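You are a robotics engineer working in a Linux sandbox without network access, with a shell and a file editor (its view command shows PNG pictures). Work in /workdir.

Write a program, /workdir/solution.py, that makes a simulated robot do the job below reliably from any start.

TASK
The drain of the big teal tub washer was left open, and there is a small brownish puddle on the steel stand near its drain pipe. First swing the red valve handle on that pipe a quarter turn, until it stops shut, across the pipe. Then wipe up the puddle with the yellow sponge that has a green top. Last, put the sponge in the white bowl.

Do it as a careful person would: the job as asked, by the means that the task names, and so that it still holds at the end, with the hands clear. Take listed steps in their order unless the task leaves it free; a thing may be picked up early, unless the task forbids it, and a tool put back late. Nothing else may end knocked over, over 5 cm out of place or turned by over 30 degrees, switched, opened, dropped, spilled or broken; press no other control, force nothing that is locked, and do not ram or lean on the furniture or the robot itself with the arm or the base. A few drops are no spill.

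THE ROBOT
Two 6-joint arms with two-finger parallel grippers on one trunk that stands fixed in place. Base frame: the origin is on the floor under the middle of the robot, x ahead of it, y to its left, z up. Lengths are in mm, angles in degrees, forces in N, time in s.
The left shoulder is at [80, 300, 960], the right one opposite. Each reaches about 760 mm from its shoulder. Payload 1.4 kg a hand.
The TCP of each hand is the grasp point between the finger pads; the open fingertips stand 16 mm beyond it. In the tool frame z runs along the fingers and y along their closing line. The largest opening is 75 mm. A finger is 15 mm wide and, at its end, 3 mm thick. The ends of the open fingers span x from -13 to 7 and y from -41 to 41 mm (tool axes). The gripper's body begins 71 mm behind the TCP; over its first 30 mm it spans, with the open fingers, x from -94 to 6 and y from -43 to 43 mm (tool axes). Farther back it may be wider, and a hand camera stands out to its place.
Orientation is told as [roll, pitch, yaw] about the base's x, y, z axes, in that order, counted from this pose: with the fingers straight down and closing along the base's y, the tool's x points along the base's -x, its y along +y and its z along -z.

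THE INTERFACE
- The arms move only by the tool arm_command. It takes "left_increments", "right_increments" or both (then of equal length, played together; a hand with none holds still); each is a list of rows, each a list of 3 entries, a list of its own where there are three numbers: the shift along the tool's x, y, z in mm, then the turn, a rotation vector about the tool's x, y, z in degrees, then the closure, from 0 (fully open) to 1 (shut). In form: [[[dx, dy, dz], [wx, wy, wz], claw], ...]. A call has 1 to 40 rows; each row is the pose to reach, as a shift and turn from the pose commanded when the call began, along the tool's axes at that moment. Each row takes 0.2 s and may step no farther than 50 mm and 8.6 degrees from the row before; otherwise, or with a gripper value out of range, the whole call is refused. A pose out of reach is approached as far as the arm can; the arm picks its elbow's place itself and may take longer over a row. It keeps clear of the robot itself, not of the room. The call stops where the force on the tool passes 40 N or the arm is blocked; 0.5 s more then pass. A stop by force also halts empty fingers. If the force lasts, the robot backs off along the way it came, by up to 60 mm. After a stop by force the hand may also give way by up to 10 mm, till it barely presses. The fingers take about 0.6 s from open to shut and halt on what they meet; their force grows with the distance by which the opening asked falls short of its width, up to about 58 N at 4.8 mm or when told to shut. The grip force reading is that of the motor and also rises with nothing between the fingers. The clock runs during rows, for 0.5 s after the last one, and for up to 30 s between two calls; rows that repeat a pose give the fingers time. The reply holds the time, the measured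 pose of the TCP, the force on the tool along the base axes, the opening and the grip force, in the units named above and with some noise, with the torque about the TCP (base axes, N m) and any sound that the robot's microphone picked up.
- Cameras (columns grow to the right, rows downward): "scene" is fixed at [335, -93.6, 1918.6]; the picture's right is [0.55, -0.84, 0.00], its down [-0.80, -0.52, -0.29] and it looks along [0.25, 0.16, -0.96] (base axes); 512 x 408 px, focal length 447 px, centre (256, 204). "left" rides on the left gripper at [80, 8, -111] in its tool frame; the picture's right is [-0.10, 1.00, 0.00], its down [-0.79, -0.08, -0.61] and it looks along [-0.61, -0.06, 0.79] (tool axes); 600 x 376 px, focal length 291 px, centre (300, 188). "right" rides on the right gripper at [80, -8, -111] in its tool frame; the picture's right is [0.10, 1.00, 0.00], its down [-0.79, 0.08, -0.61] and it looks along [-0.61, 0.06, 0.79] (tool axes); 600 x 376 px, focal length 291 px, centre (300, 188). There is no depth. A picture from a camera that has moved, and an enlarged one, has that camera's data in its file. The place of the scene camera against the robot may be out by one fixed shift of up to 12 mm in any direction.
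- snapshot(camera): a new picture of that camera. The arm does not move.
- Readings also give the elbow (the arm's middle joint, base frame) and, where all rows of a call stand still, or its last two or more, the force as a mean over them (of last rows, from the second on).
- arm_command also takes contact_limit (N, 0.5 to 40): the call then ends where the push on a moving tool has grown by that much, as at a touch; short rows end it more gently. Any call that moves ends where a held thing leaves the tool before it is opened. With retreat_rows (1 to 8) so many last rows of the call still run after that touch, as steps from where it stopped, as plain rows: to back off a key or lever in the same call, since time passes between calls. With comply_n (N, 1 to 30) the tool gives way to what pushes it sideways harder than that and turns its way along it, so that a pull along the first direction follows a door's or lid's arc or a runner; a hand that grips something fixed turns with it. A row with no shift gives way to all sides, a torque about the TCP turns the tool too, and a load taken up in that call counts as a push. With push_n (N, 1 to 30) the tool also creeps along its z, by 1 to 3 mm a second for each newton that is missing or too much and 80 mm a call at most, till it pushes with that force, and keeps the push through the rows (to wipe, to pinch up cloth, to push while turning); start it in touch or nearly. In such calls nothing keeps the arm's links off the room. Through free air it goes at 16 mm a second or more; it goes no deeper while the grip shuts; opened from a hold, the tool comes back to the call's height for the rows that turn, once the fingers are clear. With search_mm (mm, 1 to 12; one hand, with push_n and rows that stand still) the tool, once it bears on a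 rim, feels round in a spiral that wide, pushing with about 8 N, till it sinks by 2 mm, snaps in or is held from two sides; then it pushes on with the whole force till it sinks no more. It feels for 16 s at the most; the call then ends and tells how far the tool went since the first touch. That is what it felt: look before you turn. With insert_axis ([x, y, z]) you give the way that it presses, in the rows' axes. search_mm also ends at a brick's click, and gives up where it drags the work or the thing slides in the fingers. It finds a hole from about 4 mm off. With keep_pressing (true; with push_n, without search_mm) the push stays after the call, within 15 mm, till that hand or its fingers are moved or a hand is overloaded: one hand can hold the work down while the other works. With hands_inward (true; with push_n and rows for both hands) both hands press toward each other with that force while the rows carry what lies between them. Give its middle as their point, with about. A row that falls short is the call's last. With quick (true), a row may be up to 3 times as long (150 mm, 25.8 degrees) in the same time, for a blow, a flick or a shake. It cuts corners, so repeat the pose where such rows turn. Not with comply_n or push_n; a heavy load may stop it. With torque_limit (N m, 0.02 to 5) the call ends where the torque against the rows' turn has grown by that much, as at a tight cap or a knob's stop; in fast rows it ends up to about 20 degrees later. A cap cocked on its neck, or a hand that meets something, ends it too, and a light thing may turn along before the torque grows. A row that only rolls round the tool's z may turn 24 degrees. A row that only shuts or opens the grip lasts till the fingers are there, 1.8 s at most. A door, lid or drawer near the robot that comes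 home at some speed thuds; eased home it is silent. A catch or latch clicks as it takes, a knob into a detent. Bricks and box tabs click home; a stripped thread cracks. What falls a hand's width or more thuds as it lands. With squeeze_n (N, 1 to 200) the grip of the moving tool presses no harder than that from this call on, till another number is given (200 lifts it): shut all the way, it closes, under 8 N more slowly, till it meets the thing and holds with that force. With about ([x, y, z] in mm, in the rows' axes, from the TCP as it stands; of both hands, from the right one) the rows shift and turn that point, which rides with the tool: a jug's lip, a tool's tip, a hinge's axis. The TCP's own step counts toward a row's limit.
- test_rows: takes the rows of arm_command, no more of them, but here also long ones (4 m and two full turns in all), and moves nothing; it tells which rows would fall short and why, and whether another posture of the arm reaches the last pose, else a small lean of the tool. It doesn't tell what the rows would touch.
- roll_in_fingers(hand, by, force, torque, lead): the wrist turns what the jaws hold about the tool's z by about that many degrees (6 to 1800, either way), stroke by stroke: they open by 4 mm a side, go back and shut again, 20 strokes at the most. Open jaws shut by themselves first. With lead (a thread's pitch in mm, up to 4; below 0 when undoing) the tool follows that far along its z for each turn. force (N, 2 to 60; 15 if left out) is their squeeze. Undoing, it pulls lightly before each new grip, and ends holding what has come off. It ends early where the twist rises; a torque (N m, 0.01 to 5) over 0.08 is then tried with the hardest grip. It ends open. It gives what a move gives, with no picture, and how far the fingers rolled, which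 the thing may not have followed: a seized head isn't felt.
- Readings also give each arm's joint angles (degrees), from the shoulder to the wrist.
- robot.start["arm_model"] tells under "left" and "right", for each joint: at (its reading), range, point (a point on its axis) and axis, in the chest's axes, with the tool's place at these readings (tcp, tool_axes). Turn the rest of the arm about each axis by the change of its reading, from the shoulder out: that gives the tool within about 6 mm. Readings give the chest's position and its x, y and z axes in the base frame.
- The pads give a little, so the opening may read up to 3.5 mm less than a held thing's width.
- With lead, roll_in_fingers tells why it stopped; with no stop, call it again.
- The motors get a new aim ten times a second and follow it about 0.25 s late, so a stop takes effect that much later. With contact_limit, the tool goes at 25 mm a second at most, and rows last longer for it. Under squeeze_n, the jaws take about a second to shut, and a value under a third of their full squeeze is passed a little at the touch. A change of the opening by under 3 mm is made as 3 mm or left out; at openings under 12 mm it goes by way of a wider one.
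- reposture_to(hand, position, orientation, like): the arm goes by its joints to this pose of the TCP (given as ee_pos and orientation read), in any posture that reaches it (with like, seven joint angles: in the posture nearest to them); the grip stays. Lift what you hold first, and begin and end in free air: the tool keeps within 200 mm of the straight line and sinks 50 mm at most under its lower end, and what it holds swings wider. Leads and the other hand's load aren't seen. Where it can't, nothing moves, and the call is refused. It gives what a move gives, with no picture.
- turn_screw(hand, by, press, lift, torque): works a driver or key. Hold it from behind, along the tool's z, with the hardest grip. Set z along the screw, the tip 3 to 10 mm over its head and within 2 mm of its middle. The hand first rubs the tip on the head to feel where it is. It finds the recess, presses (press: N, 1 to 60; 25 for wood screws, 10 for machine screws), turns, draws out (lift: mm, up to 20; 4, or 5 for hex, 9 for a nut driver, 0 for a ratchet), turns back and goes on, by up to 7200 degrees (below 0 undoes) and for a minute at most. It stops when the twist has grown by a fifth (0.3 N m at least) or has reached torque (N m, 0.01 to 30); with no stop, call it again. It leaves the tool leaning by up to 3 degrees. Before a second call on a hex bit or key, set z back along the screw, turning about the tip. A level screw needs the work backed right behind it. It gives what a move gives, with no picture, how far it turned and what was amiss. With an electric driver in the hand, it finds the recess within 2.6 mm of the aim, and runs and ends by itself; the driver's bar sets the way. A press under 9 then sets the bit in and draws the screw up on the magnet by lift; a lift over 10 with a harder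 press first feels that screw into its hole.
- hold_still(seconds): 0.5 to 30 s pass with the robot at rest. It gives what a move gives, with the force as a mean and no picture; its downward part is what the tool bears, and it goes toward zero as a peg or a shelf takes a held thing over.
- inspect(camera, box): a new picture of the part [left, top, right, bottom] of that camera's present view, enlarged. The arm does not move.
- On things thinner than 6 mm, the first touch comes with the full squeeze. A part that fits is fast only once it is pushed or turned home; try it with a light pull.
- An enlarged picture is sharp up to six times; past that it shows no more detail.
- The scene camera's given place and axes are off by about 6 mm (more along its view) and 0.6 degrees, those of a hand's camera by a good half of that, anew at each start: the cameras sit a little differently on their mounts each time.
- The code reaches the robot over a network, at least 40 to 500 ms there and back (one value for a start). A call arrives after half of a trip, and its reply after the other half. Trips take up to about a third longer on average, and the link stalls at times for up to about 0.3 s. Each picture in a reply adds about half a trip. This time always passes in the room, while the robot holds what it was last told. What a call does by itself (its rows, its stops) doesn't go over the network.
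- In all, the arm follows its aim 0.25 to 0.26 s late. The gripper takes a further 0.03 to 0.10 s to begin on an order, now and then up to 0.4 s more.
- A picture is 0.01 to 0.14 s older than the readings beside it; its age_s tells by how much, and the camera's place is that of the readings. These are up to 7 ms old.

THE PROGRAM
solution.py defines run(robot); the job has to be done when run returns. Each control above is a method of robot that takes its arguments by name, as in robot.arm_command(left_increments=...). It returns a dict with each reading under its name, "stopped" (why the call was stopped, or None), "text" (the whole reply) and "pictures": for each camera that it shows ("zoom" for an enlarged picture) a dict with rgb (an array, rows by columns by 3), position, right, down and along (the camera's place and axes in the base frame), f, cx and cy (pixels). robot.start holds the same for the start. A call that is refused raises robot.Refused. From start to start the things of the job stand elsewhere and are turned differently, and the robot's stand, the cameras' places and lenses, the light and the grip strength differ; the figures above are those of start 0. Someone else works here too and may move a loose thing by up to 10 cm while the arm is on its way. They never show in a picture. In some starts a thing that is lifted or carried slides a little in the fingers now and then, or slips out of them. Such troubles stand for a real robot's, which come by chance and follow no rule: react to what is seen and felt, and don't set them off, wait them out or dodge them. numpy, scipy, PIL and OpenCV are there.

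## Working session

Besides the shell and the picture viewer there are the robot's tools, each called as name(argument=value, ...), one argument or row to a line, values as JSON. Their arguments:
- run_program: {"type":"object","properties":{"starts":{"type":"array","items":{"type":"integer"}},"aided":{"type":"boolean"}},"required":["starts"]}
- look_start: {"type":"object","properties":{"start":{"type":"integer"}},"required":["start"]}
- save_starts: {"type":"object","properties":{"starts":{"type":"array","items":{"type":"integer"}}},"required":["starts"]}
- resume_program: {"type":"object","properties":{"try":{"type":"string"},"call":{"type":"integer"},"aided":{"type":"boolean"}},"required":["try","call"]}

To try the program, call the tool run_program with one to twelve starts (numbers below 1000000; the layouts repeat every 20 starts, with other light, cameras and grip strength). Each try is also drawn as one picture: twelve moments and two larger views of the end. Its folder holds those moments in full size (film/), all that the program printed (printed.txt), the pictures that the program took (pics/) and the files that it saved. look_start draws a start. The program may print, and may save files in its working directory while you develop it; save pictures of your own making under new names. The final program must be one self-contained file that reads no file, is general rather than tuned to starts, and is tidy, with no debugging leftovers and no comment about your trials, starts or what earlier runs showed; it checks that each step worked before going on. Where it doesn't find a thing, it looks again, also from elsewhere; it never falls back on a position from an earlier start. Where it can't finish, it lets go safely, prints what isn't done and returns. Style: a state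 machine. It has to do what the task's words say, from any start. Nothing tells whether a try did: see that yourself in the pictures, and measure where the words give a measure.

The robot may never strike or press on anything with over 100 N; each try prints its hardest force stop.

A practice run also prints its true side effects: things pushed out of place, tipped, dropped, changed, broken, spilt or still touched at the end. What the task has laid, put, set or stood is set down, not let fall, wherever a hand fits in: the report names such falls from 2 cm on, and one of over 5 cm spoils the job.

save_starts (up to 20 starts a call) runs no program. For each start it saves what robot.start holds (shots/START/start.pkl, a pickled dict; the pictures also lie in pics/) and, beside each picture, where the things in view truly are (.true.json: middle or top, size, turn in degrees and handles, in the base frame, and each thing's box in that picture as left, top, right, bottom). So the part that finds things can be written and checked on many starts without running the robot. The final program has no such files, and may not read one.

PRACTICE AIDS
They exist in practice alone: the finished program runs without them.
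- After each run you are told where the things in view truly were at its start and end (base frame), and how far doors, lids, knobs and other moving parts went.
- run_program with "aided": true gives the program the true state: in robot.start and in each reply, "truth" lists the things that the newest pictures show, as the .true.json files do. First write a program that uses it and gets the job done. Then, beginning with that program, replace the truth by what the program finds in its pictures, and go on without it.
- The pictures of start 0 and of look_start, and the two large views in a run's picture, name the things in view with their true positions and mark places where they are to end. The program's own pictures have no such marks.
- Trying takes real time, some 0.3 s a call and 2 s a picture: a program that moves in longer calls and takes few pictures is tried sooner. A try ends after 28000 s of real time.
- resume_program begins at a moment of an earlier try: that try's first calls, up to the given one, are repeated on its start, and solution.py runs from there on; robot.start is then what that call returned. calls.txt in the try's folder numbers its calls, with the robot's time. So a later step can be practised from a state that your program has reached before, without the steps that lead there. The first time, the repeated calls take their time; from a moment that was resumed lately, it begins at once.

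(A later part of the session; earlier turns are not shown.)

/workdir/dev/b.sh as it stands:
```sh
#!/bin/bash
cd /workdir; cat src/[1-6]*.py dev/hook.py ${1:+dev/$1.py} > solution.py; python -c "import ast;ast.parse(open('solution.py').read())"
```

```bash
cd /workdir && cat src/4_arm.py src/5_plan.py
```

```text
# ---------------------------------------------------------------- moving an arm

def travel(side, path):
    """The tool's shifts and turns from each set of joint angles to the next."""
    tcp, axes = forward(side, path)
    return length(np.diff(tcp, axis=0)), length(to_rotvec(axes[1:] @ np.swapaxes(axes[:-1], 1, 2)))


def levers(side, q):
    """The TCP's shift for one degree of each joint."""
    return 100 * (forward(side, q + 0.01 * np.eye(6))[0] - forward(side, q)[0])


def between(start, end, count):
    """So many evenly spaced steps that lead from start to end."""
    return np.linspace(start, end, int(max(1, np.ceil(count))) + 1)[1:]


class Arm:
    """One arm. Its methods take and give true joint angles: the readings plus their estimated errors.

    The joints are springs with friction. So the aim that is sent leads the target by the friction,
    by the sag, and by the give under the force that the tool is to exert.
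    """

    FRICTION = np.array([0.2, 0.88, 0.48, 0.38, 0.33, 0.32])
    SAG = np.array([0, 0, 0.38, -0.19, 0, 0])
    STIFFNESS = np.radians([80e3, 80e3, 80e3, 10e3, 10e3, 10e3])

    def __init__(self, robot, side, belief):
        self.robot, self.side, self.belief = robot, side, belief
        self.claw = 0.0
        self.grasp = None
        self.read(robot.start)
        self.start_afresh(aim_known=False)

    def start_afresh(self, aim_known):
        self.aim, self.target, self.aim_known = self.read_q.copy(), self.read_q.copy(), aim_known
        self.lead, self.push = np.zeros(6), np.zeros(3)

    def read(self, reply):
        sign, raw = SIDES[self.side], reply[self.side + "_joint angles"]
        self.read_q = np.array([-sign * raw[0], raw[1], raw[3], raw[4], -sign * (raw[5] - 90), -sign * raw[6]])
        self.opening = reply[self.side + "_grip_width"]
        self.reply = reply

    @property
    def q(self):
        return self.read_q + self.belief[self.side]

    @property
    def pose(self):
        return forward(self.side, self.q)

    @property
    def goal(self):
        """Where the arm was last told to be."""
        return self.target + self.belief[self.side]

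    @property
    def miss(self):
        """From where the tool is to where it should be."""
        return forward(self.side, self.target)[0] - forward(self.side, self.read_q)[0]

    @property
    def load(self):
        return None if self.grasp is None else self.grasp.spheres

    def give(self, q, push):
        """By how much the joints yield when the tool exerts this force."""
        return np.degrees(levers(self.side, q)) @ push / self.STIFFNESS

    def send(self, aims, **options):
        """Play joint-angle aims as rows; tells whether all of them ran."""
        aims = np.vstack([self.aim, aims])
        shifts, swings = travel(self.side, aims)
        aims = np.vstack([between(a, b, max(shift / 44, swing / 7.5))
                          for a, b, shift, swing in zip(aims, aims[1:], shifts, swings)])
        for first in range(0, len(aims), 40):
            tcp, axes = forward(self.side, self.aim)
            part = aims[first:first + 40]
            rows = [[((p - tcp) @ axes).tolist(), to_rotvec(axes.T @ r).tolist(), self.claw]
                    for p, r in zip(*forward(self.side, part))]
            self.read(self.robot.arm_command(**{self.side + "_increments": rows}, **options))
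            self.aim = part[-1]
            if "left the tool" in (self.reply["stopped"] or ""):
                self.grasp = None
            if self.reply["stopped"] or "out of reach" in self.reply["text"]:
                self.start_afresh(aim_known=False)
                return False
        return True

    def follow(self, path, speed=120.0, push=(0, 0, 0), **options):
        """Go through joint angles at this speed (mm/s) while the tool's force changes evenly to push."""
        self.renew_aim()
        targets = [self.target]
        for goal in np.atleast_2d(path) - self.belief[self.side]:
            shifts, swings = travel(self.side, np.linspace(targets[-1], goal, 21))
            targets += list(between(targets[-1], goal, max(100 * shifts.max() / speed, 240 * swings.max() / speed)))
        if speed > 60:
            targets[-1:] = [targets[-2] + share * (targets[-1] - targets[-2]) for share in (0.6, 0.9, 1)]
        targets += [targets[-1]] * int(length(push - self.push) / 2.5 + 2 - len(targets))
        aims = []
        for target, force in zip(targets[1:], between(self.push, push, len(targets) - 1)):
            self.lead = np.clip(self.lead + 8 * (target - self.target), -self.FRICTION, self.FRICTION)
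            self.target, self.push = target, force
            aims.append(target + self.lead - self.SAG + self.give(target, force))
        return self.send(np.clip(aims, JOINT_RANGE[:, 0] + 1, JOINT_RANGE[:, 1] - 1), **options)

    def renew_aim(self):
        """After a stop the robot's own aim is not known: give it a new one where the arm is."""
        if not self.aim_known:
            self.start_afresh(aim_known=True)
            tcp, axes = forward(self.side, self.read_q)
            angles = Rotation.from_matrix(axes @ attitude(0, 0).T).as_euler("xyz", degrees=True)
            try:
                self.read(self.robot.reposture_to(hand=self.side, position=tcp.tolist(), orientation=angles.tolist(),
                                                  like=self.reply[self.side + "_joint angles"]))
            except self.robot.Refused:
                self.aim_known = False

    def grip(self, opening, **options):
        self.renew_aim()
        self.claw = float(np.clip(1 - opening / WIDEST, 0, 1))
        self.send([self.aim] * 3, **options)

    def slide(self, shift, speed=50.0):
        self.renew_aim()
        return self.follow(shifted(self.side, self.goal, shift), speed)

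    def picture(self):
        """A picture of the hand's camera, once the hand has come to rest, with the fingers and their load masked out."""
        self.read(self.robot.hold_still(seconds=0.5))
        view = View(self.robot.snapshot(camera=self.side)["pictures"][self.side], self.side)
        view.q, view.opening = self.read_q.copy(), self.opening
        camera = self.belief.camera(view, in_tool_frame=True)
        for sign in (1, -1):
            outer, inner, slanted = finger_edges(self.opening, sign)
            view.hide(camera.project(np.vstack([outer[:2], slanted[:2]])), 5)
            view.hide(camera.project(np.vstack([outer[1:], inner[1:], slanted[1:]])), 6)
        view.hide(camera.project(np.array([[7, y, z] for y in (-66, 66) for z in (-56, -90)])), 6)
        if self.grasp is not None:
            view.hide(camera.project(self.load[:, :3]), 14)
        self.belief.loosen(self.side, Belief.JOINT_PLAY)
        return view

# ---------------------------------------------------------------- planning

FORK, FORK_RADIUS, FORK_OPENING = np.array([-1.0, 0.0, 1.0]), 29.0, 36.0


class Grasp:
    """How the sponge sits in a hand that took it by its long sides, so far behind its middle."""

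    def __init__(self, belief, tilt, behind, height):
        self.lying = attitude(0, tilt).T
        self.foot = self.lying @ [behind, 0, -height]
        points = np.vstack([belief.sponge_edge, belief.sponge_edge + belief.sponge_size[2] * UP]) @ self.lying.T + self.foot
        self.spheres = np.c_[points, np.zeros(len(points))]
        self.width = None

    def carry(self, side, places, heading, pitch=0.0):
        """Joint angles, and reach to spare, that bring the middle of the sponge's foot to these places."""
        axes = turn(2, heading) @ turn(1, pitch) @ self.lying.T
        return inverse(side, places - axes @ self.foot, axes)


def cheapest(costs, extra_cost, count=150):
    """Index of the best candidate, once a costly extra term is added for the cheapest few; or None."""
    best, lowest = None, np.inf
    for i in np.argsort(costs)[:count]:
        if costs[i] >= lowest:
            break
        total = costs[i] + extra_cost(i)
        if total < lowest:
            best, lowest = i, total
    return best


def shortfall(value, wanted, least):
    """A cost that grows as a value falls below what is wanted, and is infinite below the least."""
    return np.where(value < least, np.inf, np.maximum(wanted - value, 0))


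def plan_route(room, arm, goal):
    """Waypoints from the arm's present goal to a new one, lifted as far as is needed to keep clear."""
    start = arm.goal
    lifts = [(start - first * SHOULDER, goal - second * SHOULDER)
             for first, second in sorted(zip(*grid(*[[0, 2, 4, 8, 14, 22, 32]] * 2)), key=sum)]
    routes = [[up, down, goal] for up, down in lifts]
    routes += [[up, np.r_[start[0], TUCKED], np.r_[goal[0], TUCKED], down, goal] for up, down in lifts]
    for route in routes:
        path = np.vstack([start] + [between(a, b, abs(b - a).max()) for a, b in zip([start] + route, route)])
        gaps = room.gaps(arm.side, path, arm.opening, arm.load).min(1)
        run = np.r_[0, np.cumsum(travel(arm.side, path)[0])]
        needed = np.minimum(gaps[0] + 0.1 * run, gaps[-1] + 0.1 * (run[-1] - run)).clip(None, 22) - 2
        if (gaps >= needed).all() and (path[:, 1] > JOINT_RANGE[1, 0]).all():
            return route
    raise Trouble("there is no clear way for the arm")


def plan_lift(room, arm, q, height):
    """Joint angles that hold the hand and its load at least so high over the stand, above q or a little beside it."""
    centres, radii = arm_spheres(arm.side, q, arm.opening, arm.load)
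    lift = max(0, room.belief.top + height - (centres[:, 2] - radii).min()) * UP
    poses = np.array([shifted(arm.side, q, lift + nudge) for nudge in (0, *14 * way(np.arange(0, 360, 30)))])
    return poses[np.minimum(room.gaps(arm.side, poses, arm.opening, arm.load, ["stand"]).min(1), 10).argmax()]


def plan_look(room, arm, point, distance, swing, roll):
    """Joint angles that point the fingers at a place from this far, as steeply as they can; or None."""
    off, tilt, back = grid(np.arange(-40, 41, 10), np.arange(15, 66, 5), distance * np.array([1, 1.3, 1.7]))
    axes = attitude(bearing(point - arm_root(arm.side)) + swing + off, tilt, roll)
    q, spare = inverse(arm.side, point - back[:, None] * axes[..., 2], axes)
    costs = tilt + 0.5 * abs(off) + 30 * back / distance + shortfall(spare, 20, 8)
    best = cheapest(costs, lambda i: shortfall(room.gaps(arm.side, q[i], WIDEST).min(), 35, 18), 250)
    return None if best is None else q[best]


def plan_aside(room, arm, poses, camera, spots):
    """Of these joint angles, the earlier ones preferred, those that hide the fewest spots from a camera."""
    centres, radii = arm_spheres(arm.side, poses, arm.opening, arm.load)
    hidden = sum((rod_distance(centres, spot, camera.position, 25) < radii).any(-1) for spot in spots)
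    costs = 30 * hidden + abs(poses - poses[0]).sum(1)
    if arm.grasp is not None:
        costs += 60 * ~room.on_stand(forward(arm.side, poses)[0], 45)
    best = cheapest(costs, lambda i: 2 * shortfall(room.gaps(arm.side, poses[i], arm.opening, arm.load).min(), 22, 10))
    if best is None:
        raise Trouble("the arm has no room to step aside")
    return poses[best]


def plan_swing(room, arm):
    """Joint angles that fork the valve handle and carry it round, and the handle's angle at each.

    The fingers cannot stand upright this far out, so the hand both turns and rolls to keep the
    pads along the handle.
    """
    first, share = room.handle_angle, np.linspace(0, 1, 19)
    angles = first + share * (SHUT - 10 - first)
    start, end, tilt, rise, ahead = [values[:, None] for values in grid(
        np.arange(-40, 31, 10), np.arange(-70, 11, 10), np.arange(32, 77, 4), [-12, -6, 0], [0, 12, 22])]
    headings, tilts = start + share * (end - start), tilt + share * rise
    across = np.radians(headings - (first - ahead + share * (SHUT - 8 - first + ahead)))
    rolls = np.degrees(np.arctan2(np.sin(across), np.cos(across) * np.cos(np.radians(tilts))))
    axes = attitude(room.heading + headings, tilts, rolls)
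    q, spare = inverse(arm.side, room.world(FORK_RADIUS * way(angles) + HANDLE_HEIGHT * UP) - axes @ FORK, axes)
    costs = tilts.mean(1) + 0.2 * abs(rolls).mean(1) + 0.3 * ahead[:, 0] + 0.1 * abs(rolls[:, 0])

    def crowding(i):
        entering = room.gaps(arm.side, q[i, 0], FORK_OPENING, skip=["handle"]).min()
        return 3 * shortfall(min(entering, room.gaps(arm.side, q[i], 18, skip=["handle"]).min()), 7, 0)
    best = cheapest(costs + shortfall(spare.min(1), 14, 6), crowding, 300)
    if best is None:
        raise Trouble("the valve handle cannot be reached")
    return q[best], angles


def grasp_options(room, side, reach):
    """Tilt, distance behind the middle, height and cost of the ways to hold the sponge.

    The cheap ones can bring the sponge's middle as far from the arm's root as reach.
    """
    tilt, behind, higher = grid(np.arange(24, 55, 2), np.arange(0, 29, 4), [0, 3])
    tilt, height = tilt + higher / 2, 0.66 * room.belief.sponge_size[2] + higher
    farthest = arm_root(side) * [1, 1, 0] + np.c_[reach - behind, 0 * tilt, room.belief.top + height]
    spare = inverse(side, farthest, attitude(0, tilt))[1]
    return tilt, behind, height, 0.5 * abs(tilt - 42) + 0.5 * behind + higher + 1.5 * np.maximum(12 - spare, 0)


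def plan_grasp(room, arm, reach, lenient):
    """Joint angles for taking the sponge where it lies, and the grasp; None if there is no good one."""
    options = grasp_options(room, arm.side, reach)
    flip, skew, index = grid([0, 180], [-5, 0, 5], range(len(options[0])))
    tilt, behind, height, costs = [values[index.astype(int)] for values in options]
    headings = room.belief["sponge"][2] + flip
    q, spare = inverse(arm.side, room.belief.place("sponge") + height[:, None] * UP - behind[:, None] * way(headings),
                       attitude(headings + skew, tilt))
    costs = np.where(lenient or costs < costs.min() + 20, costs + abs(skew) + shortfall(spare, 14, 5), np.inf)

    def crowding(i):
        beside = room.gaps(arm.side, q[i], WIDEST, skip=["sponge", "stand"]).min()
        above = room.gaps(arm.side, q[i], WIDEST, skip=["sponge"]).min()
        return shortfall(beside, 12, 3 if lenient else 6) + shortfall(above, 5, 2.5)
    best = cheapest(costs, crowding, 600)
    return None if best is None else (q[best], Grasp(room.belief, tilt[best], behind[best], height[best]))


def shift_goals(room, arm, reach):
    """Shifts and twists that would leave the sponge well placed for a grasp, and their costs."""
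    middle, heading = room.belief.place("sponge"), room.belief["sponge"][2]
    x, y, twist = grid(np.arange(-140, 141, 20), np.arange(-140, 141, 20), np.arange(-60, 61, 15))
    shift = np.c_[x, y, 0 * x]
    headings = bearing(middle + shift - arm_root(arm.side))
    headings += wrap(heading + twist - headings, 180)
    tilt, behind, height, costs = grasp_options(room, arm.side, reach)
    usual = np.where(tilt <= 52, costs, np.inf).argmin()
    q, spare = inverse(arm.side, middle + shift + height[usual] * UP - behind[usual] * way(headings),
                       attitude(headings, tilt[usual]))
    costs = 0.3 * length(shift) + 0.25 * abs(twist) + 1.5 * np.maximum(22 - spare, 0)
    costs += 0.15 * np.maximum(100 - length(middle + shift - room.belief.place("puddle")), 0)
    for i in np.flatnonzero(costs < costs.min() + 70):
        share = np.linspace(0, 1, 5)
        edges = (middle + share[:, None] * shift[i])[:, None] + room.belief.sponge_edge @ turn(2, -heading - share * twist[i])
        passing = room.distances(edges + room.belief.sponge_size[2] * UP, ["stand", "sponge"]).min(1)
        beside = room.gaps(arm.side, q[i], WIDEST, skip=["sponge", "stand"]).min()
        if passing.min() > min(10, passing[0] - 1) and room.on_stand(middle + shift[i], 45):
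            yield costs[i] + 1.5 * max(22 - beside, 0), shift[i], twist[i]


def plan_shift(room, arm, reach):
    """Joint angles, and the opening, for pressing on the sponge's top and dragging it to a better place.

    Two fingertips side by side can also twist it. Far out the hand has to lie so flat that it must
    roll its camera clear of the stand, and then only the lower finger presses.
    """
    middle, heading = room.belief.place("sponge", room.belief.sponge_size[2]), room.belief["sponge"][2]
    out, share = bearing(middle - arm_root(arm.side)), np.linspace(0, 1, 6)
    swing, tilt, roll, back = [values[:, None] for values in grid(
        np.arange(-50, 51, 10), np.arange(36, 77, 4), [-45, 0, 45], [0, 14])]
    opening = np.where(roll == 0, 48.0, WIDEST)
    tip = [7, 0, 16] - np.sign(roll)[..., None] * [0, WIDEST / 2 + 2, 0]
    offset = -back * way(out + wrap(heading - out, 180))
    goals, best, lowest = sorted(shift_goals(room, arm, reach), key=lambda goal: goal[0]), None, np.inf
    for goal_cost, shift, twist in goals[:120]:
        if goal_cost >= lowest:
            break
        axes = attitude(out + swing + share * twist, tilt, roll)
        spots = middle + share[:, None] * shift + np.einsum("sij,nj->nsi", turn(2, share * twist), offset)
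        q, spare = inverse(arm.side, spots - (axes @ tip[..., None])[..., 0], axes)
        costs = (0.3 * abs(tilt - 48) + 0.4 * back + np.where(roll == 0, 0, np.inf if twist else 15))[:, 0]
        costs += shortfall(spare.min(1), 12, 6)

        def crowding(i):
            return 1.5 * shortfall(room.gaps(arm.side, q[i], opening[i, 0], skip=["sponge"]).min(), 16, 7)
        i = cheapest(costs, crowding, 40)
        if i is not None and goal_cost + costs[i] + crowding(i) < lowest:
            best, lowest = (q[i], opening[i, 0]), goal_cost + costs[i] + crowding(i)
    return best


def plan_wipe(room, arm, spill):
    """Joint angles for rubbing the sponge to and fro, lane by lane, over the points of a spill."""
    out = bearing(spill.mean(0) - arm_root(arm.side))
    flat = spill @ turn(2, out)
    middle, (long, wide, _) = (flat.min(0) + flat.max(0)) / 2, np.ptp(flat, axis=0)
    half, side = max(25, long / 2 - 8), max(6, wide / 2 - 8)
    lanes = np.linspace(-side, side, int(np.ceil(2 * side / 26)) + 1)
    along, across = np.array([(x, y) for y in lanes for x in (-half, half)] + [(-half, side)]).T
    swing, short = [values[:, None] for values in grid(np.arange(-40, 41, 10), np.arange(0, half + 50, 4))]
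    along = along - short * np.where(along > 0, 1, 0.5)
    corners = middle + np.stack([along, across + 0 * along, 0 * along], -1)
    corners = np.concatenate([np.linspace(corners[:, :-1], corners[:, 1:], 4, False, axis=2).reshape(len(swing), -1, 3),
                              corners[:, -1:]], 1)
    q, spare = arm.grasp.carry(arm.side, corners @ turn(2, -out), out + swing)
    costs = (0.3 * abs(swing) + short)[:, 0] + shortfall(spare.min(1), 10, 5)

    def crowding(i):
        return 3 * shortfall(room.gaps(arm.side, q[i, ::2], arm.opening, arm.load, ["stand"]).min(), 15, 3)
    best = cheapest(costs, crowding)
    if best is None:
        raise Trouble("the puddle cannot be reached")
    return q[best]


def plan_rest(room, arm):
    """Joint angles that stand the sponge on a free place close by."""
    tcp, axes = forward(arm.side, arm.goal)
    x, y, swing = grid(np.arange(-200, 201, 20), np.arange(-200, 201, 20), [-20, 0, 20])
    below = tcp + axes @ arm.grasp.foot
    places = np.c_[below[0] + x, below[1] + y, 0 * x + room.belief.top]
    q, spare = arm.grasp.carry(arm.side, places, bearing(places - arm_root(arm.side)) + swing)
    free = room.on_stand(places, 60) & (length(places - room.belief.place("puddle")) > 100)
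    costs = np.where(free, 0.2 * np.hypot(x, y) + 0.2 * abs(swing) + shortfall(spare, 30, 8), np.inf)
    best = cheapest(costs, lambda i: 2 * shortfall(room.gaps(arm.side, q[i], WIDEST, arm.load, ["stand"]).min(), 25, 8), 600)
    if best is None:
        raise Trouble("there is no free place for the sponge")
    return q[best]


def plan_release(room, arm):
    """Joint angles that hold the sponge as low as it can be over the middle of the bowl."""
    floor = room.belief.place("bowl")
    out = bearing(floor - arm_root(arm.side))
    swing, pitch, short, height = grid(np.arange(-45, 46, 15), np.arange(-18, 25, 3), [0, 4, 8, 14], np.arange(14, 51, 2))
    places = floor - short[:, None] * way(out) + height[:, None] * UP
    places -= (turn(2, out + swing) @ turn(1, pitch) @ UP - UP) * room.belief.sponge_size[2] / 2
    q, spare = arm.grasp.carry(arm.side, places, out + swing, pitch)
    costs = np.maximum(height, 3 * height - 64) + 0.7 * short + 0.2 * abs(pitch) + 0.05 * abs(swing) + shortfall(spare, 10, 4)

    def crowding(i):
        hand = min(room.gaps(arm.side, q[i], opening, skip=["inside"]).min() for opening in (arm.opening, WIDEST))
        load = room.gaps(arm.side, q[i], arm.opening, arm.load, ["inside"]).min()
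        return 2 * shortfall(hand, 6, 2) + 0.8 * shortfall(load, 0, -8)
    best = cheapest(costs, crowding, 4000)
    if best is None:
        raise Trouble("the bowl cannot be reached")
    return q[best]
```

```bash
cd /workdir && cat src/6_job.py
```

```text
# ---------------------------------------------------------------- the job

State = enum.Enum("State", "CLEAR_VIEW FIND_VALVE SHUT_VALVE CHECK_VALVE FIND_PUDDLE FIND_SPONGE SHIFT_SPONGE "
                           "GRASP_SPONGE WIPE CHECK_STAND FIND_BOWL PUT_IN_BOWL CHECK_BOWL RECOVER DONE")


class Job:
    """The state machine. Each state is a method that returns the next state."""

    MOST_VISITS = 10
    SQUEEZE, WIPING_PUSH, DRAGGING_PUSH = 15, 4, 3
    CARRYING_HEIGHT = BOWL_HEIGHT + 22

    def __init__(self, robot):
        self.robot, self.belief = robot, Belief()
        self.arms = {side: Arm(robot, side, self.belief) for side in SIDES}
        self.room = self.arm = self.overview = self.spill = None
        self.visits = collections.Counter()
        self.calibrated, self.fingers_fitted = set(), set()
        self.valve_shut = self.wiped = self.in_bowl = False

    def run(self):
        state = State.CLEAR_VIEW
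        while state is not State.DONE and self.visits[state] < self.MOST_VISITS:
            self.visits[state] += 1
            try:
                state = getattr(self, state.name.lower())()
            except (Trouble, self.robot.Refused) as trouble:
                print(f"{state.name}: {trouble}")
                state = State.RECOVER
        if state is not State.DONE:
            try:
                self.recover()
            except (Trouble, self.robot.Refused) as trouble:
                print(f"The arms stay where they are: {trouble}")
        steps = {"shutting the valve": self.valve_shut, "wiping up the puddle": self.wiped,
                 "putting the sponge in the bowl": self.in_bowl}
        left = [step for step, done in steps.items() if not done]
        print("Not done: " + ", ".join(left) if left else "All done.")

    # -------- looking

    def scene(self, around=None, span=200.0):
        """A picture of the scene camera, or of so many mm round a place, with the arms masked out."""
        if around is None:
            view = self.overview = View(self.robot.snapshot(camera="scene")["pictures"]["scene"], "scene")
        else:
            camera, size = self.belief.camera(self.overview), np.array(self.overview.hidden.shape[::-1])
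            half = min(0.5, span / 2 * camera.focal / camera.depth(around) / size[1]) * size
            middle = np.clip(camera.project(around), half, size - half)
            box = [int(value) for value in np.r_[middle - half, middle + half]]
            view = View(self.robot.inspect(camera="scene", box=box)["pictures"]["zoom"], "scene", self.overview.gain)
        camera = self.belief.camera(view)
        for arm in self.arms.values():
            centres, radii = arm_spheres(arm.side, arm.q, arm.opening, arm.load)
            for pixel, radius in zip(camera.project(centres), (radii + 10) * camera.focal / camera.depth(centres)):
                cv2.circle(view.hidden, (int(pixel[0]), int(pixel[1])), int(radius), 1, -1)
        return view

    def closer(self, view, point, span):
        """An enlarged picture of a place that the scene camera shows; a hand's picture serves as it is."""
        return self.scene(point, span) if view.source == "scene" else view

    def picture(self, arm):
        """A picture of a hand's camera, with the bowl masked out where it stands before the sponge."""
        view, belief = arm.picture(), self.belief
        if self.room is not None and self.room.bowl_stands:
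            camera, foot = belief.camera(view), belief.place("bowl")
            bowl = foot + np.vstack([RIM + BOWL_HEIGHT * UP, 0.7 * RIM])
            bowl = bowl[camera.depth(bowl) > 10]
            if len(bowl) > 2 and length(foot - camera.position) < length(belief.place("sponge") - camera.position):
                view.hide(camera.project(bowl), 8)
        return view

    def views(self):
        """Pictures to search in: the scene, the scene with the arms elsewhere, then the hands' cameras."""
        yield self.scene()
        free = [arm for arm in self.arms.values() if arm.grasp is None]
        for swivel in (-30, 70):
            for arm in free:
                self.move(arm, np.r_[swivel * SIDES[arm.side], TUCKED], 220)
            yield self.scene()
        for arm in free:
            for swivel in (45, 10, -25):
                self.move(arm, np.r_[swivel * SIDES[arm.side], LOOKOUT], 220)
                yield arm.picture()
            self.park(arm)

    def search(self, locate, name):
        if not any(locate(view) for view in self.views()):
            raise Trouble(f"the {name} is nowhere to be seen")

    def locate_valve(self, view):
        belief, found = self.belief, spot_valve(self.belief, view)
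        if found is None:
            return False
        pivot, handle, pipe = found
        belief.restart("valve", [*pivot, handle])
        if not belief.observe(self.closer(view, belief.place("valve", HANDLE_HEIGHT), 180), "red"):
            return False
        self.room = Room(belief, pipe)
        return True

    def locate_puddle(self, view):
        belief, room = self.belief, self.room
        spills = spot_spills(belief, room, view, 200)
        if spills:
            view = self.closer(view, spills[0].mean(0), 300)
            spills = spot_spills(belief, room, view, 200)
        if not spills:
            return False
        middle = spills[0].mean(0)
        belief.restart("puddle", middle[:2])
        belief.shapes["brown"] = self.spill = (spills[0] - middle)[::8]
        return belief.observe(view, "brown")

    def locate_sponge(self, view):
        belief = self.belief
        for rough in spot_sponges(belief, self.room, view):
            close = self.closer(view, np.r_[rough[:2], belief.top + SPONGE[2]], 180)
            agreement, roll = max((copy.deepcopy(belief).fit_sponge(close, rough, roll), roll) for roll in (0, 90, -90, 180))
            log('   sponge', close.n, rough, agreement, roll)  # DEV
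            if agreement > 0.6:
                belief.fit_sponge(close, rough, roll)
                self.room.sponge_lies = True
                return True
        return False

    def locate_bowl(self, view):
        for candidate in bowl_candidates(self.belief, self.room, view):
            close = self.closer(view, candidate, 240)
            centre = spot_bowl(self.belief, close, candidate, 0.55)
            if centre is not None and self.belief.observe_bowl(close, centre):
                self.room.bowl_stands = True
                return True
        return False

    def study(self, arm, name, viewpoints):
        """Look at the valve or the sponge from some distances, swings and rolls; tells whether the last look fits."""
        belief, views, seen = self.belief, [], False
        puddle_intact = ("brown" in belief.shapes and not self.visits[State.WIPE]
                         and length(belief.place("sponge") - belief.place("puddle")) > 110)
        for viewpoint in viewpoints:
            goal = plan_look(self.room, arm, belief.place(name, HANDLE_HEIGHT if name == "valve" else 15), *viewpoint)
            if goal is None:
                continue
            self.move(arm, goal)
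            views.append(self.picture(arm))
            seen = belief.observe(views[-1], "red")
            if puddle_intact:
                belief.observe(views[-1], "brown")
            if name == "sponge":
                seen = belief.observe(views[-1], *LAYERS)
        if views and arm.side not in self.fingers_fitted and belief.fit_fingers(views):
            self.fingers_fitted.add(arm.side)
        return seen

    def calibrate(self, arm, viewpoints):
        """Find an arm's errors anew from how its camera shows the valve; tells whether that worked."""
        self.belief.restart(arm.side)
        self.calibrated.add(arm.side)
        return self.study(arm, "valve", viewpoints)

    def sponge_in_place(self, arm):
        """A last look at the sponge from just above it."""
        self.belief.loosen("sponge", [3, 3, 2])
        return self.belief.observe(self.picture(arm), *LAYERS)

    def bowl_in_place(self, hand_view):
        """A last look at the bowl from just above it."""
        rim = self.belief.place("bowl", BOWL_HEIGHT)
        found = [spot_bowl(self.belief, view, rim, 0.25) for view in (hand_view, self.scene(rim, 240))]
        return any(centre is not None and length(centre - rim) < 10 for centre in found)

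    # -------- moving

    def nearest_arm(self, *names):
        places = np.array([self.belief.place(name) for name in names])
        return self.arms[min(SIDES, key=lambda side: radius_of(places, side).max())]

    @property
    def reach(self):
        """How far out the sponge still has to be carried."""
        bowl, puddle = [radius_of(self.belief.place(name), self.arm.side) for name in ("bowl", "puddle")]
        return max(bowl - 30, 0 if self.wiped else puddle + 8)

    def go(self, arm, path, speed, push=(0, 0, 0)):
        if not arm.follow(path, speed, push):
            raise Trouble(arm.reply["stopped"] or "the arm fell short of its goal")

    def move(self, arm, goal, speed=170.0):
        arm.renew_aim()
        self.go(arm, goal if self.room is None else plan_route(self.room, arm, goal), speed)
        if length(arm.miss) > 7:
            # So large a miss in free air means that the robot's aim has drifted from the one kept here.
            arm.aim_known = False

    def park(self, arm):
        """Fold an arm up where it hides nothing of the work place."""
        poses = np.array([np.r_[swivel * SIDES[arm.side], TUCKED] for swivel in (25, *range(-35, 100, 10))])
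        goal = poses[0]
        if self.room is not None:
            spots = self.room.world(np.c_[tuple(grid([-120, -20, 80], np.arange(0, 561, 80), [0]))])
            goal = plan_aside(self.room, arm, poses, self.belief.camera(self.overview), spots)
        if abs(arm.goal - goal).max() > 5:
            self.move(arm, goal, 220)

    def step_aside(self, arm, place, radius, height=0):
        """Swing an arm out of the scene camera's line of sight to a place."""
        arm.renew_aim()
        swivel, lift = grid([0, *range(-48, 49, 4)], [0, 2, 5, 9])
        poses = plan_lift(self.room, arm, arm.goal, height) + swivel[:, None] * SWIVEL - lift[:, None] * SHOULDER
        spots = np.vstack([place, place + radius * way(np.arange(0, 360, 45))])
        self.move(arm, plan_aside(self.room, arm, poses, self.belief.camera(self.overview), spots), 120)

    def check_hold(self, view=None):
        """Make sure that the sponge is still in the fingers, and well so: by feel, and in the hand's picture if given."""
        arm = self.arm
        if arm.grasp is None or arm.opening < 2:
            arm.grasp = None
            raise Trouble("the sponge has slipped out")
        slid = arm.opening < 0.5 * arm.grasp.width or not (view is None or shows_load(self.belief, view, arm.load))
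        if slid and self.visits[State.GRASP_SPONGE] < 4:
            raise Trouble("the sponge has slid in the fingers")

    def release(self, arm):
        """Let go of the sponge and draw the hand back."""
        arm.grip(WIDEST)
        arm.grasp, arm.aim_known = None, False
        arm.slide(55 * UP - 12 * arm.pose[1][:, 2])

    # -------- the states

    def clear_view(self):
        for arm in self.arms.values():
            tcp, axes = arm.pose
            self.go(arm, inverse(arm.side, np.r_[tcp[:2], max(tcp[2], 975)], axes @ turn(1, -10))[0], 120)
            self.park(arm)
        return State.FIND_VALVE

    def find_valve(self):
        """Find the valve, and the other things so as to keep clear of them."""
        self.search(self.locate_valve, "valve")
        for arm in self.arms.values():
            self.park(arm)
        view = self.scene()
        for locate in (self.locate_sponge, self.locate_bowl, self.locate_puddle):
            locate(view)
        self.arm = self.nearest_arm("valve")
        if not self.calibrate(self.arm, [(220, 20, -20), (150, -20, 20), (90, 0, 0)]):
            raise Trouble("the hand's camera does not show the valve handle")
        if abs(self.room.handle_angle) < 5:
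            # A handle that stands fully open shows the pipe's heading better than the pipe does.
            self.room.heading += self.room.handle_angle
        return State.SHUT_VALVE

    def shut_valve(self):
        """Fork the handle, swing it round, and pull ever harder until it goes no farther."""
        arm, room, belief = self.arm, self.room, self.belief
        start = plan_swing(room, arm)[0][0]
        arm.grip(FORK_OPENING)
        self.move(arm, shifted(arm.side, start, 10 * UP - 24 * forward(arm.side, start)[1][:, 2]), 100)
        if not belief.observe(self.picture(arm), "red"):
            raise Trouble("the valve handle is not before the fingers")
        path, angles = plan_swing(room, arm)
        start = path[0]
        self.move(arm, shifted(arm.side, start, 8 * UP - 20 * forward(arm.side, start)[1][:, 2]), 60)
        self.go(arm, start, 40)
        arm.grip(13)
        pulls = way(room.heading + np.maximum(angles, SHUT) - 90)
        for part in np.array_split(np.arange(len(path)), 4):
            self.go(arm, path[part], 45, 6 * pulls[part[-1]])
            if arm.opening < 13.7 and length(arm.miss) > 14:
                raise Trouble("the fingers have missed the valve handle")
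        reached = np.inf
        for force in range(9, 28, 3):
            tcp, axes = arm.pose
            before, reached = reached, bearing(room.local(tcp + axes @ FORK))
            at_stop = reached < SHUT - 22 or (reached < SHUT + 7 and before - reached < 1.2)
            if at_stop or not arm.follow(path[-1], push=force * pulls[-1]):
                break
        arm.follow(arm.q)
        arm.grip(FORK_OPENING)
        arm.aim_known = False
        arm.slide(6 * UP - 30 * arm.pose[1][:, 2])
        arm.slide(25 * UP - 15 * arm.pose[1][:, 2], 80)
        arm.grip(WIDEST)
        belief["valve"][2] = room.heading + np.clip(reached, SHUT, 0)
        belief.loosen("valve", [0, 0, 25])
        return State.CHECK_VALVE

    def check_valve(self):
        if not self.study(self.arm, "valve", [(110, 0, 0)]):
            raise Trouble("the valve handle is not where it should be")
        self.valve_shut = self.room.handle_angle < SHUT + (2.5 if self.visits[State.SHUT_VALVE] < 2 else 4.5)
        return State.FIND_PUDDLE if self.valve_shut else State.SHUT_VALVE

    def find_puddle(self):
        self.park(self.arm)
        self.search(self.locate_puddle, "puddle")
        return State.FIND_SPONGE

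    def find_sponge(self):
        self.park(self.arm)
        self.search(self.locate_bowl, "bowl")
        self.search(self.locate_sponge, "sponge")
        arm = self.arm = self.nearest_arm("sponge", "puddle", "bowl")
        if arm.side not in self.calibrated:
            self.calibrate(arm, [(280, 0, -20), (200, 10, 20)])
        if not self.study(arm, "sponge", [(210, -20, -20), (130, 15, 15)]):
            self.calibrated.discard(arm.side)
            return State.FIND_SPONGE
        lenient = self.visits[State.SHIFT_SPONGE] >= 3
        return State.GRASP_SPONGE if plan_grasp(self.room, arm, self.reach, lenient) else State.SHIFT_SPONGE

    def shift_sponge(self):
        """Turn and drag a sponge that cannot be taken as it lies."""
        arm, plan = self.arm, plan_shift(self.room, self.arm, self.reach)
        if plan is None:
            return State.GRASP_SPONGE
        path, opening = plan
        planned = self.belief.place("sponge")
        arm.grip(opening)
        self.move(arm, shifted(arm.side, path[0], 25 * UP), 120)
        if self.sponge_in_place(arm) and length(self.belief.place("sponge") - planned) < 8:
            self.go(arm, path[0], 40)
            self.go(arm, path[0], 40, -self.DRAGGING_PUSH * UP)
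            self.go(arm, path, 45, -self.DRAGGING_PUSH * UP)
            self.go(arm, arm.goal, 40)
            arm.slide(40 * UP)
        arm.grip(WIDEST)
        return State.FIND_SPONGE

    def grasp_sponge(self):
        arm, room, belief = self.arm, self.room, self.belief
        planned, high = np.full(3, np.inf), belief.sponge_size[2]
        for _ in range(4):
            plan = plan_grasp(room, arm, self.reach, lenient=True)
            if plan is None:
                raise Trouble("the sponge cannot be taken where it lies")
            q, grasp = plan
            if length(belief.place("sponge") - planned) < 6:
                break
            planned = belief.place("sponge")
            self.move(arm, shifted(arm.side, q, (high + 15) * UP), 120)
            if not self.sponge_in_place(arm):
                return State.FIND_SPONGE
        descent = [shifted(arm.side, q, height * UP) for height in np.linspace(high + 7, 0, 5)]
        self.move(arm, descent[0], 60)
        self.go(arm, descent, 40)
        if arm.miss[2] < (-8 if self.visits[State.GRASP_SPONGE] < 4 else -14):
            raise Trouble("a finger has landed on something")
        arm.grip(0, squeeze_n=self.SQUEEZE)
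        if arm.opening < 8:
            raise Trouble("the fingers have missed the sponge")
        arm.grasp, grasp.width, room.sponge_lies = grasp, arm.opening, False
        arm.slide(22 * UP)
        self.check_hold(arm.picture())
        if self.wiped:
            return State.FIND_BOWL
        return State.CHECK_STAND if self.visits[State.WIPE] else State.WIPE

    def wipe(self):
        arm, push = self.arm, -self.WIPING_PUSH * UP
        path = plan_wipe(self.room, arm, self.belief.place("puddle") + self.spill)
        self.move(arm, shifted(arm.side, path[0], 18 * UP), 100)
        self.check_hold(arm.picture())
        self.go(arm, path[0], 40)
        self.go(arm, path[0], 40, push)
        self.go(arm, path, 55, push)
        self.go(arm, arm.goal, 40)
        arm.slide(22 * UP)
        self.check_hold()
        return State.CHECK_STAND

    def check_stand(self):
        """Look for what is left of the puddle; a part that cannot be seen counts as left."""
        belief, place = self.belief, self.belief.place("puddle")
        radius = length(belief.shapes["brown"]).max()
        self.step_aside(self.arm, place, radius + 10)
        self.check_hold()
        view, outline = self.scene(place, 260), belief.corners("brown")
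        spills = [spill for spill in spot_spills(belief, self.room, view, 10) if length(spill - place).min() < radius + 20]
        left = np.vstack(spills + [outline[~view.sees(belief.expected(view, "brown"))]])
        self.wiped = not len(left)
        if self.wiped or self.visits[State.WIPE] >= 6:
            return State.FIND_BOWL
        self.spill = left - place
        return State.WIPE

    def find_bowl(self):
        self.step_aside(self.arm, self.belief.place("bowl", BOWL_HEIGHT), BOWL_RIM, self.CARRYING_HEIGHT)
        self.search(self.locate_bowl, "bowl")
        return State.PUT_IN_BOWL

    def put_in_bowl(self):
        arm = self.arm
        self.check_hold()
        q = plan_release(self.room, arm)
        above = plan_lift(self.room, arm, q, self.CARRYING_HEIGHT)
        self.move(arm, above, 110)
        view = arm.picture()
        self.check_hold(view)
        if not self.bowl_in_place(view) and self.visits[State.PUT_IN_BOWL] < 3:
            return State.FIND_BOWL
        self.go(arm, q, 35)
        if arm.miss[2] < -14 and self.visits[State.PUT_IN_BOWL] < 5:
            print("The sponge has caught on the bowl's rim.")
            self.go(arm, above, 50)
            return State.FIND_BOWL
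        if arm.miss[2] < -5:
            # The sponge drags on the bowl's wall: help it down.
            self.go(arm, q, 35, -1.5 * UP)
            self.go(arm, q, 35)
        self.release(arm)
        return State.CHECK_BOWL

    def check_bowl(self):
        belief = self.belief
        self.park(self.arm)
        self.search(self.locate_bowl, "bowl")
        rim = belief.place("bowl", BOWL_HEIGHT)
        view = self.scene(rim, 240)
        outlines = view.patches("green", 60) + view.patches("yellow", 60)
        flats = [belief.camera(view).at_height(outline, rim[2]) for outline in outlines]
        inside = [flat for flat in flats if length(flat - rim).max() < BOWL_RIM + 6]
        self.in_bowl = sum(map(area_of, inside)) > 0.3 * SPONGE[0] * SPONGE[1]
        return State.DONE if self.in_bowl else State.FIND_SPONGE

    def recover(self):
        """Set the sponge down if it is held, draw the hand clear, and go on with the first step still open."""
        for arm in self.arms.values():
            arm.aim_known = False
        arm = self.arm
        if arm is not None and arm.grasp is not None:
            q = plan_rest(self.room, arm)
            self.move(arm, shifted(arm.side, q, 30 * UP), 100)
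            self.go(arm, q, 35)
            self.release(arm)
        elif arm is not None:
            arm.grip(min(WIDEST, arm.opening + 20))
            arm.slide(40 * UP - 20 * arm.pose[1][:, 2])
            arm.grip(WIDEST)
        for arm in self.arms.values():
            self.park(arm)
        if not self.valve_shut:
            return State.FIND_VALVE
        return State.FIND_SPONGE if self.visits[State.FIND_SPONGE] else State.FIND_PUDDLE


def run(robot):
    Job(robot).run()
```

```bash
cd /workdir && dev/b.sh && cat dev/hook.py && ls runs | tail -20 && sed -n 40,50p runs/024_start241/calls.txt | cut -c1-200 && sed -n 72,80p runs/024_start443/calls.txt | cut -c1-200
```

```text
# ================================================================ development hook
import builtins,pickle,json,time,re,traceback
np.set_printoptions(suppress=True,linewidth=220,precision=1)
_f=open('log.txt','w');_J=[None];_n=[0]
def log(*a): builtins.print(*a,file=_f,flush=True)
def thing(r,n):
    t=[x for x in r.get('truth',[]) if x['name']==n];return t[0] if t else None
def dump(B,view,tag,room=None,extra=()):
    o=cv2.resize(np.uint8(np.clip(view.rgb[:,:,::-1],0,255)),None,fx=2,fy=2,interpolation=cv2.INTER_CUBIC);cam=B.camera(view)
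    def poly(P,c,closed=True): cv2.polylines(o,[np.int32((cam.project(np.array(P,float))+.5)*2*8)],closed,c,1,cv2.LINE_AA,3)
    for col in B.shapes:
        P=B.corners(col)
        if cam.depth(P).min()>20:
            if col=='brown':poly(P,(255,255,0))
            else:
                for h in np.split(P,2):poly(h,(255,255,0))
    if room is not None and room.bowl_stands and cam.depth(B.place('bowl',56))>90: poly(B.place('bowl',56)+RIM,(255,0,255))
    for P in extra: poly(P,(0,0,255))
    cs,_=cv2.findContours(cv2.resize(view.hidden,None,fx=2,fy=2),cv2.RETR_LIST,cv2.CHAIN_APPROX_SIMPLE);cv2.drawContours(o,cs,-1,(0,160,255),1)
    cv2.imwrite('d%02d_%s.jpg'%(view.n,tag),o)
_pending=[]
def flush():
    while _pending:
        v=_pending.pop(0);J=_J[0];dump(J.belief,v,v.tag,J.room)
        w=View.__new__(View);d=dict(v.__dict__);d['rgb']=np.uint8(np.clip(v.rgb*v.gain,0,255));d['camera']=dict(v.camera.__dict__)
        pickle.dump((d,J.belief.x.copy(),J.room and J.room.heading),open('v%02d.pkl'%v.n,'wb'))
def _wrap(owner,name,after=None,before=None):
    f=owner[name] if isinstance(owner,dict) else getattr(owner,name)
    def g(*a,**k):
        if before:before(*a,**k)
        t=time.process_time();r=f(*a,**k);g.dt=time.process_time()-t
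        if after:after(r,*a,**k)
        return r
    if isinstance(owner,dict):owner[name]=g
    else:setattr(owner,name,g)
    return g
_state=['']
def _view(v,*a,**k):
    _n[0]+=1;v.n=_n[0];v.tag=_state[0]+'_'+v.source;_pending.append(v);log('   pic',v.n,v.tag)
_wrap(Arm,'picture',_view);_wrap(Job,'scene',_view)
_wrap(Job,'__init__',lambda r,self,robot:_J.__setitem__(0,self))
for _s in State:
    if hasattr(Job,_s.name.lower()):
        _wrap(Job,_s.name.lower(),lambda r,self:flush(),lambda self,_s=_s:(_state.__setitem__(0,_s.name.lower()),log('==',_s.name,'t',max(a.reply['t'] for a in self.arms.values()))))
def _obs(r,B,view,*c,**k):
    log('   obs',view.n,c[0],r,getattr(B,'last',None) and np.array(B.last),B[{'red':'valve','brown':'puddle'}.get(c[0],'sponge')],'top %.1f'%B.top);B.last=None
_wrap(Belief,'observe',_obs)
_data=[]
def _sent(r,a,aims,**k):
    _data.append((a.side,_state[0],r,a.aim.copy(),a.read_q.copy(),a.target.copy(),a.lead.copy(),np.zeros(6),np.array(a.push),a.opening,a.grasp is not None))
    if a.reply['stopped'] or not r or re.search('sound|hear|thud|click',a.reply['text']):log('   !!',a.side,a.reply['stopped'],[l for l in a.reply['text'].split('\n') if re.search('reach|sound|hear|thud|click',l)])
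    p,R=a.pose;J=_J[0];sp=thing(a.reply,'sponge');v=thing(a.reply,'washer drain valve');s=''
    if sp and 'valve' not in _state[0] and 'corners' in sp:
        c=np.array(sp['corners']);e=[c[1]-c[0],c[2]-c[1]];s='sp %s %.0f top %s'%(np.array(sp['centre']),wrap(bearing(max(e,key=length)),180),sp['top_z'])
    if v and 'valve' in _state[0]:s='v %.1f'%v['now']+(' pos %.0f'%bearing(J.room.local(p+R@FORK)) if J.room else '')
    log('  ',a.side[0],'t%.0f'%a.reply['t'],p,'h%.0f t%.0f'%(bearing(R[:,2]),np.degrees(np.arccos(-R[2,2]))),'miss',p-forward(a.side,a.goal)[0],'F',np.round(a.reply[a.side+'_wrist_force']),'w%.1f/%.0f'%(a.opening,a.reply[a.side+'_finger_force']),s)
_wrap(Arm,'send',_sent,lambda *a,**k:flush() if _state[0] not in('find_valve','find_sponge','check_valve') else None)
for _p in [k for k in list(globals()) if k.startswith('plan_') and k not in('plan_route','plan_look','plan_aside','plan_lift')]:
    _wrap(globals(),_p,lambda r,*a,_p=_p,**k:log('  ',_p,'%.1fs'%globals()[_p].dt,None if r is None else (r[1].lying.T@r[1].foot,r[0]) if _p=='plan_grasp' else ''))
_sb=spot_bowl
def spot_bowl(B,v,a,l):
    spot_bowl.last=None;r=_sb(B,v,a,l);log('   bowl',v.n,r,'asked',a,spot_bowl.last);return r
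_wrap(globals(),'spot_spills',lambda r,B,room,v,n:log('   spills',v.n,[(room.local(p.mean(0))[:2],round(area_of(p))) for p in r]))
_wrap(globals(),'shows_load',lambda r,B,v,l:log('   load',v.n,r))
_wrap(Job,'check_valve',lambda r,self:log('   handle %.1f'%self.room.handle_angle))
def print(*a): builtins.print(*a);log('PRINT',*a)
_run=run
def run(robot):
    try:_run(robot)
    finally:flush();pickle.dump(_data,open('moves.pkl','wb'))
021_start16
021_start2
021_start8
022_start1049
022_start140
022_start241
022_start342
022_start443
022_start544
022_start645
022_start746
022_start847
022_start948
023_start241
024_start241
024_start443
025_start241
025_start342
025_start443
025_start948
40 66.8 s arm_command
41 68.2 s hold_still
42 68.7 s snapshot
43 70.7 s arm_command
44 71.8 s reposture_to
45 73.6 s arm_command
72 115.2 s arm_command
73 119.6 s arm_command
74 121.1 s arm_command
75 122.0 s reposture_to
76 123.6 s arm_command
```

resume_program(
  try="024_start241",
  call=45,
  aided=true,
)

```text
start 241: the program ran to its end; ended at 414 s after 176 calls; force stops 0; side effects: none; picture: runs/026_start241/film.png
truly, at the start (base frame, mm): washer drain valve middle [455.0, -568.0, 919.0], turned to 90.0 degrees (shut 0.0, open 90.0); sponge middle [583.0, -314.0, 878.0]; enamel bowl middle [797.0, -261.0, 890.0], turned 105.0 degrees; washer lid middle [514.0, -797.0, 1139.0], turned to -0.0 degrees (shut 0.0, open 92.0)
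truly, at the end (base frame, mm): washer drain valve middle [436.0, -568.0, 919.0], turned to -0.0 degrees (shut 0.0, open 90.0); sponge middle [795.0, -260.0, 906.0]; enamel bowl middle [790.0, -262.0, 890.0], turned 112.0 degrees
truly, parts that move: washer drain valve turns from 0 (shut) to 90 (open) degrees: 90 at the start, -0 to 90 on the way, -0 at the end; washer lid turns from 0 (shut) to 92 (open) degrees: -0 at the start, -0 to -0 on the way, -0 at the end; steriliser door turns from 0 (shut) to 105 (open) degrees: 0 at the start, 0 to 0 on the way, 0 at the end; backflush valve turns from 0 (shut) to 90 (open) degrees: -0 at the start, -0 to -0 on the way, -0 at the end; filter pump slides from 0 (shut) to 60 (open) mm: -0 at the start, -0 to -0 on the way, -0 at the end
GRASP_SPONGE: the sponge cannot be taken where it lies
GRASP_SPONGE: the sponge cannot be taken where it lies
GRASP_SPONGE: the sponge has slid in the fingers
All done.
```

resume_program(
  try="024_start443",
  call=76,
  aided=true,
)

```text
start 443: the program ran to its end; ended at 346 s after 126 calls; force stops 0; side effects: none; picture: runs/027_start443/film.png
truly, at the start (base frame, mm): washer drain valve middle [723.0, -180.0, 919.0], turned to 90.0 degrees (shut 0.0, open 90.0); sponge middle [628.0, 84.0, 878.0]; enamel bowl middle [810.0, 204.0, 890.0], turned -89.0 degrees; steel beaker middle [640.0, 500.0, 912.0], turned -180.0 degrees
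truly, at the end (base frame, mm): washer drain valve middle [710.0, -193.0, 919.0], turned to -0.0 degrees (shut 0.0, open 90.0); sponge middle [812.0, 204.0, 905.0]; enamel bowl middle [810.0, 204.0, 890.0], turned -89.0 degrees; steel beaker middle [640.0, 500.0, 912.0], turned -180.0 degrees
truly, parts that move: washer drain valve turns from 0 (shut) to 90 (open) degrees: 90 at the start, -0 to 90 on the way, -0 at the end; washer lid turns from 0 (shut) to 92 (open) degrees: -0 at the start, -0 to -0 on the way, -0 at the end; steriliser door turns from 0 (shut) to 105 (open) degrees: 0 at the start, 0 to 0 on the way, 0 at the end; steriliser key slides from 0 (shut) to 3 (open) mm: -0 at the start, -0 to -0 on the way, -0 at the end; washer crank turns from 0 (shut) to 360 (open) degrees: 0 at the start, 0 to 0 on the way, 0 at the end; backflush valve turns from 0 (shut) to 90 (open) degrees: -0 at the start, -0 to -0 on the way, -0 at the end; filter pump slides from 0 (shut) to 60 (open) mm: -0 at the start, -0 to -0 on the way, -0 at the end
GRASP_SPONGE: the sponge has slid in the fingers
All done.
```

View /workdir/runs/026_start241/film.png

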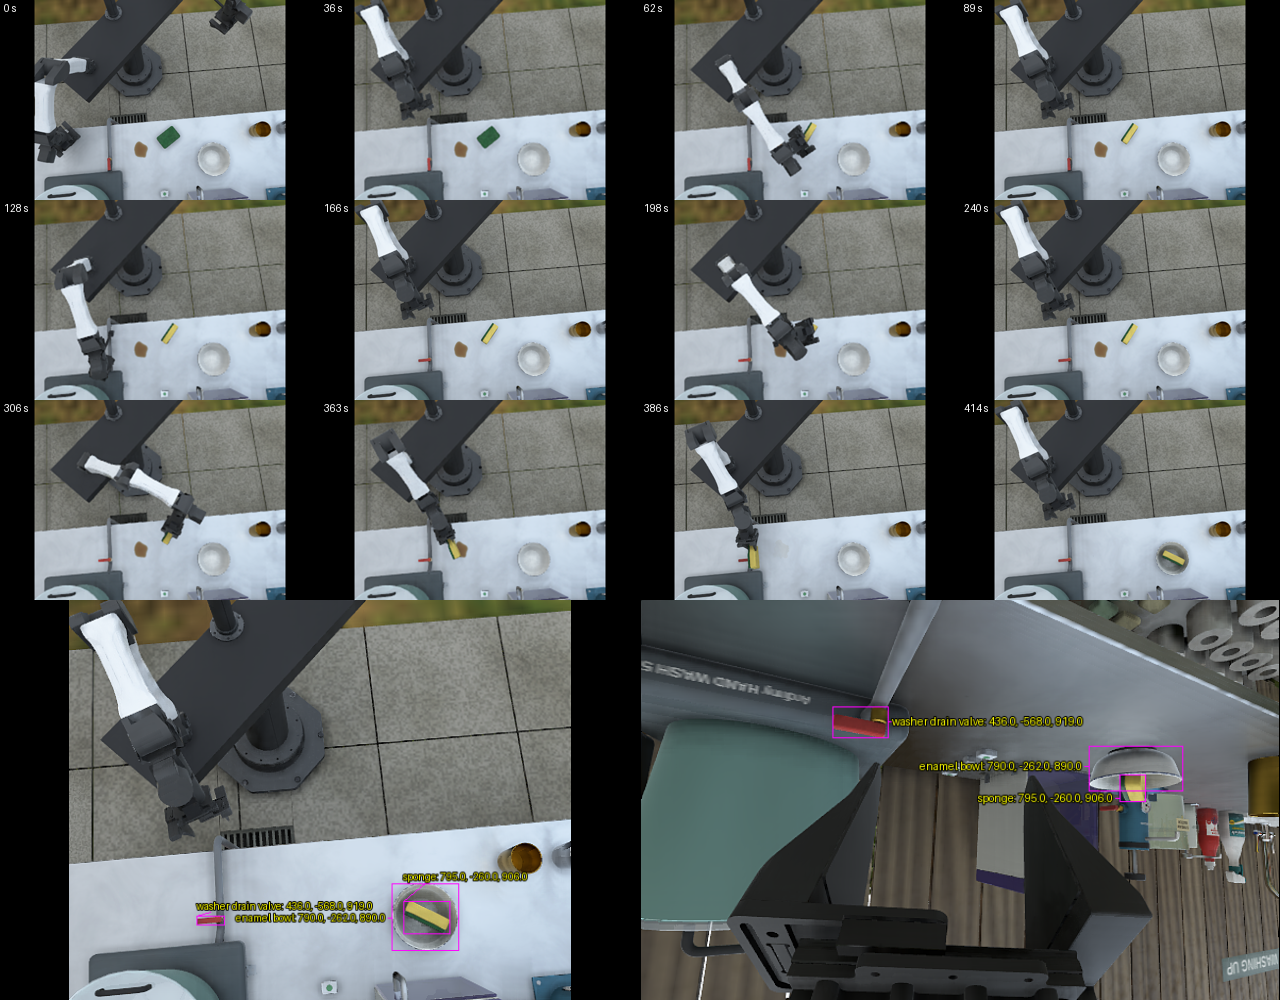

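```bash
cd /workdir && grep -v '   pic' runs/026_start241/log.txt | awk '/== find_puddle/{p=1} p' | cut -c1-190 | head -220
```

```text
(no output)
```

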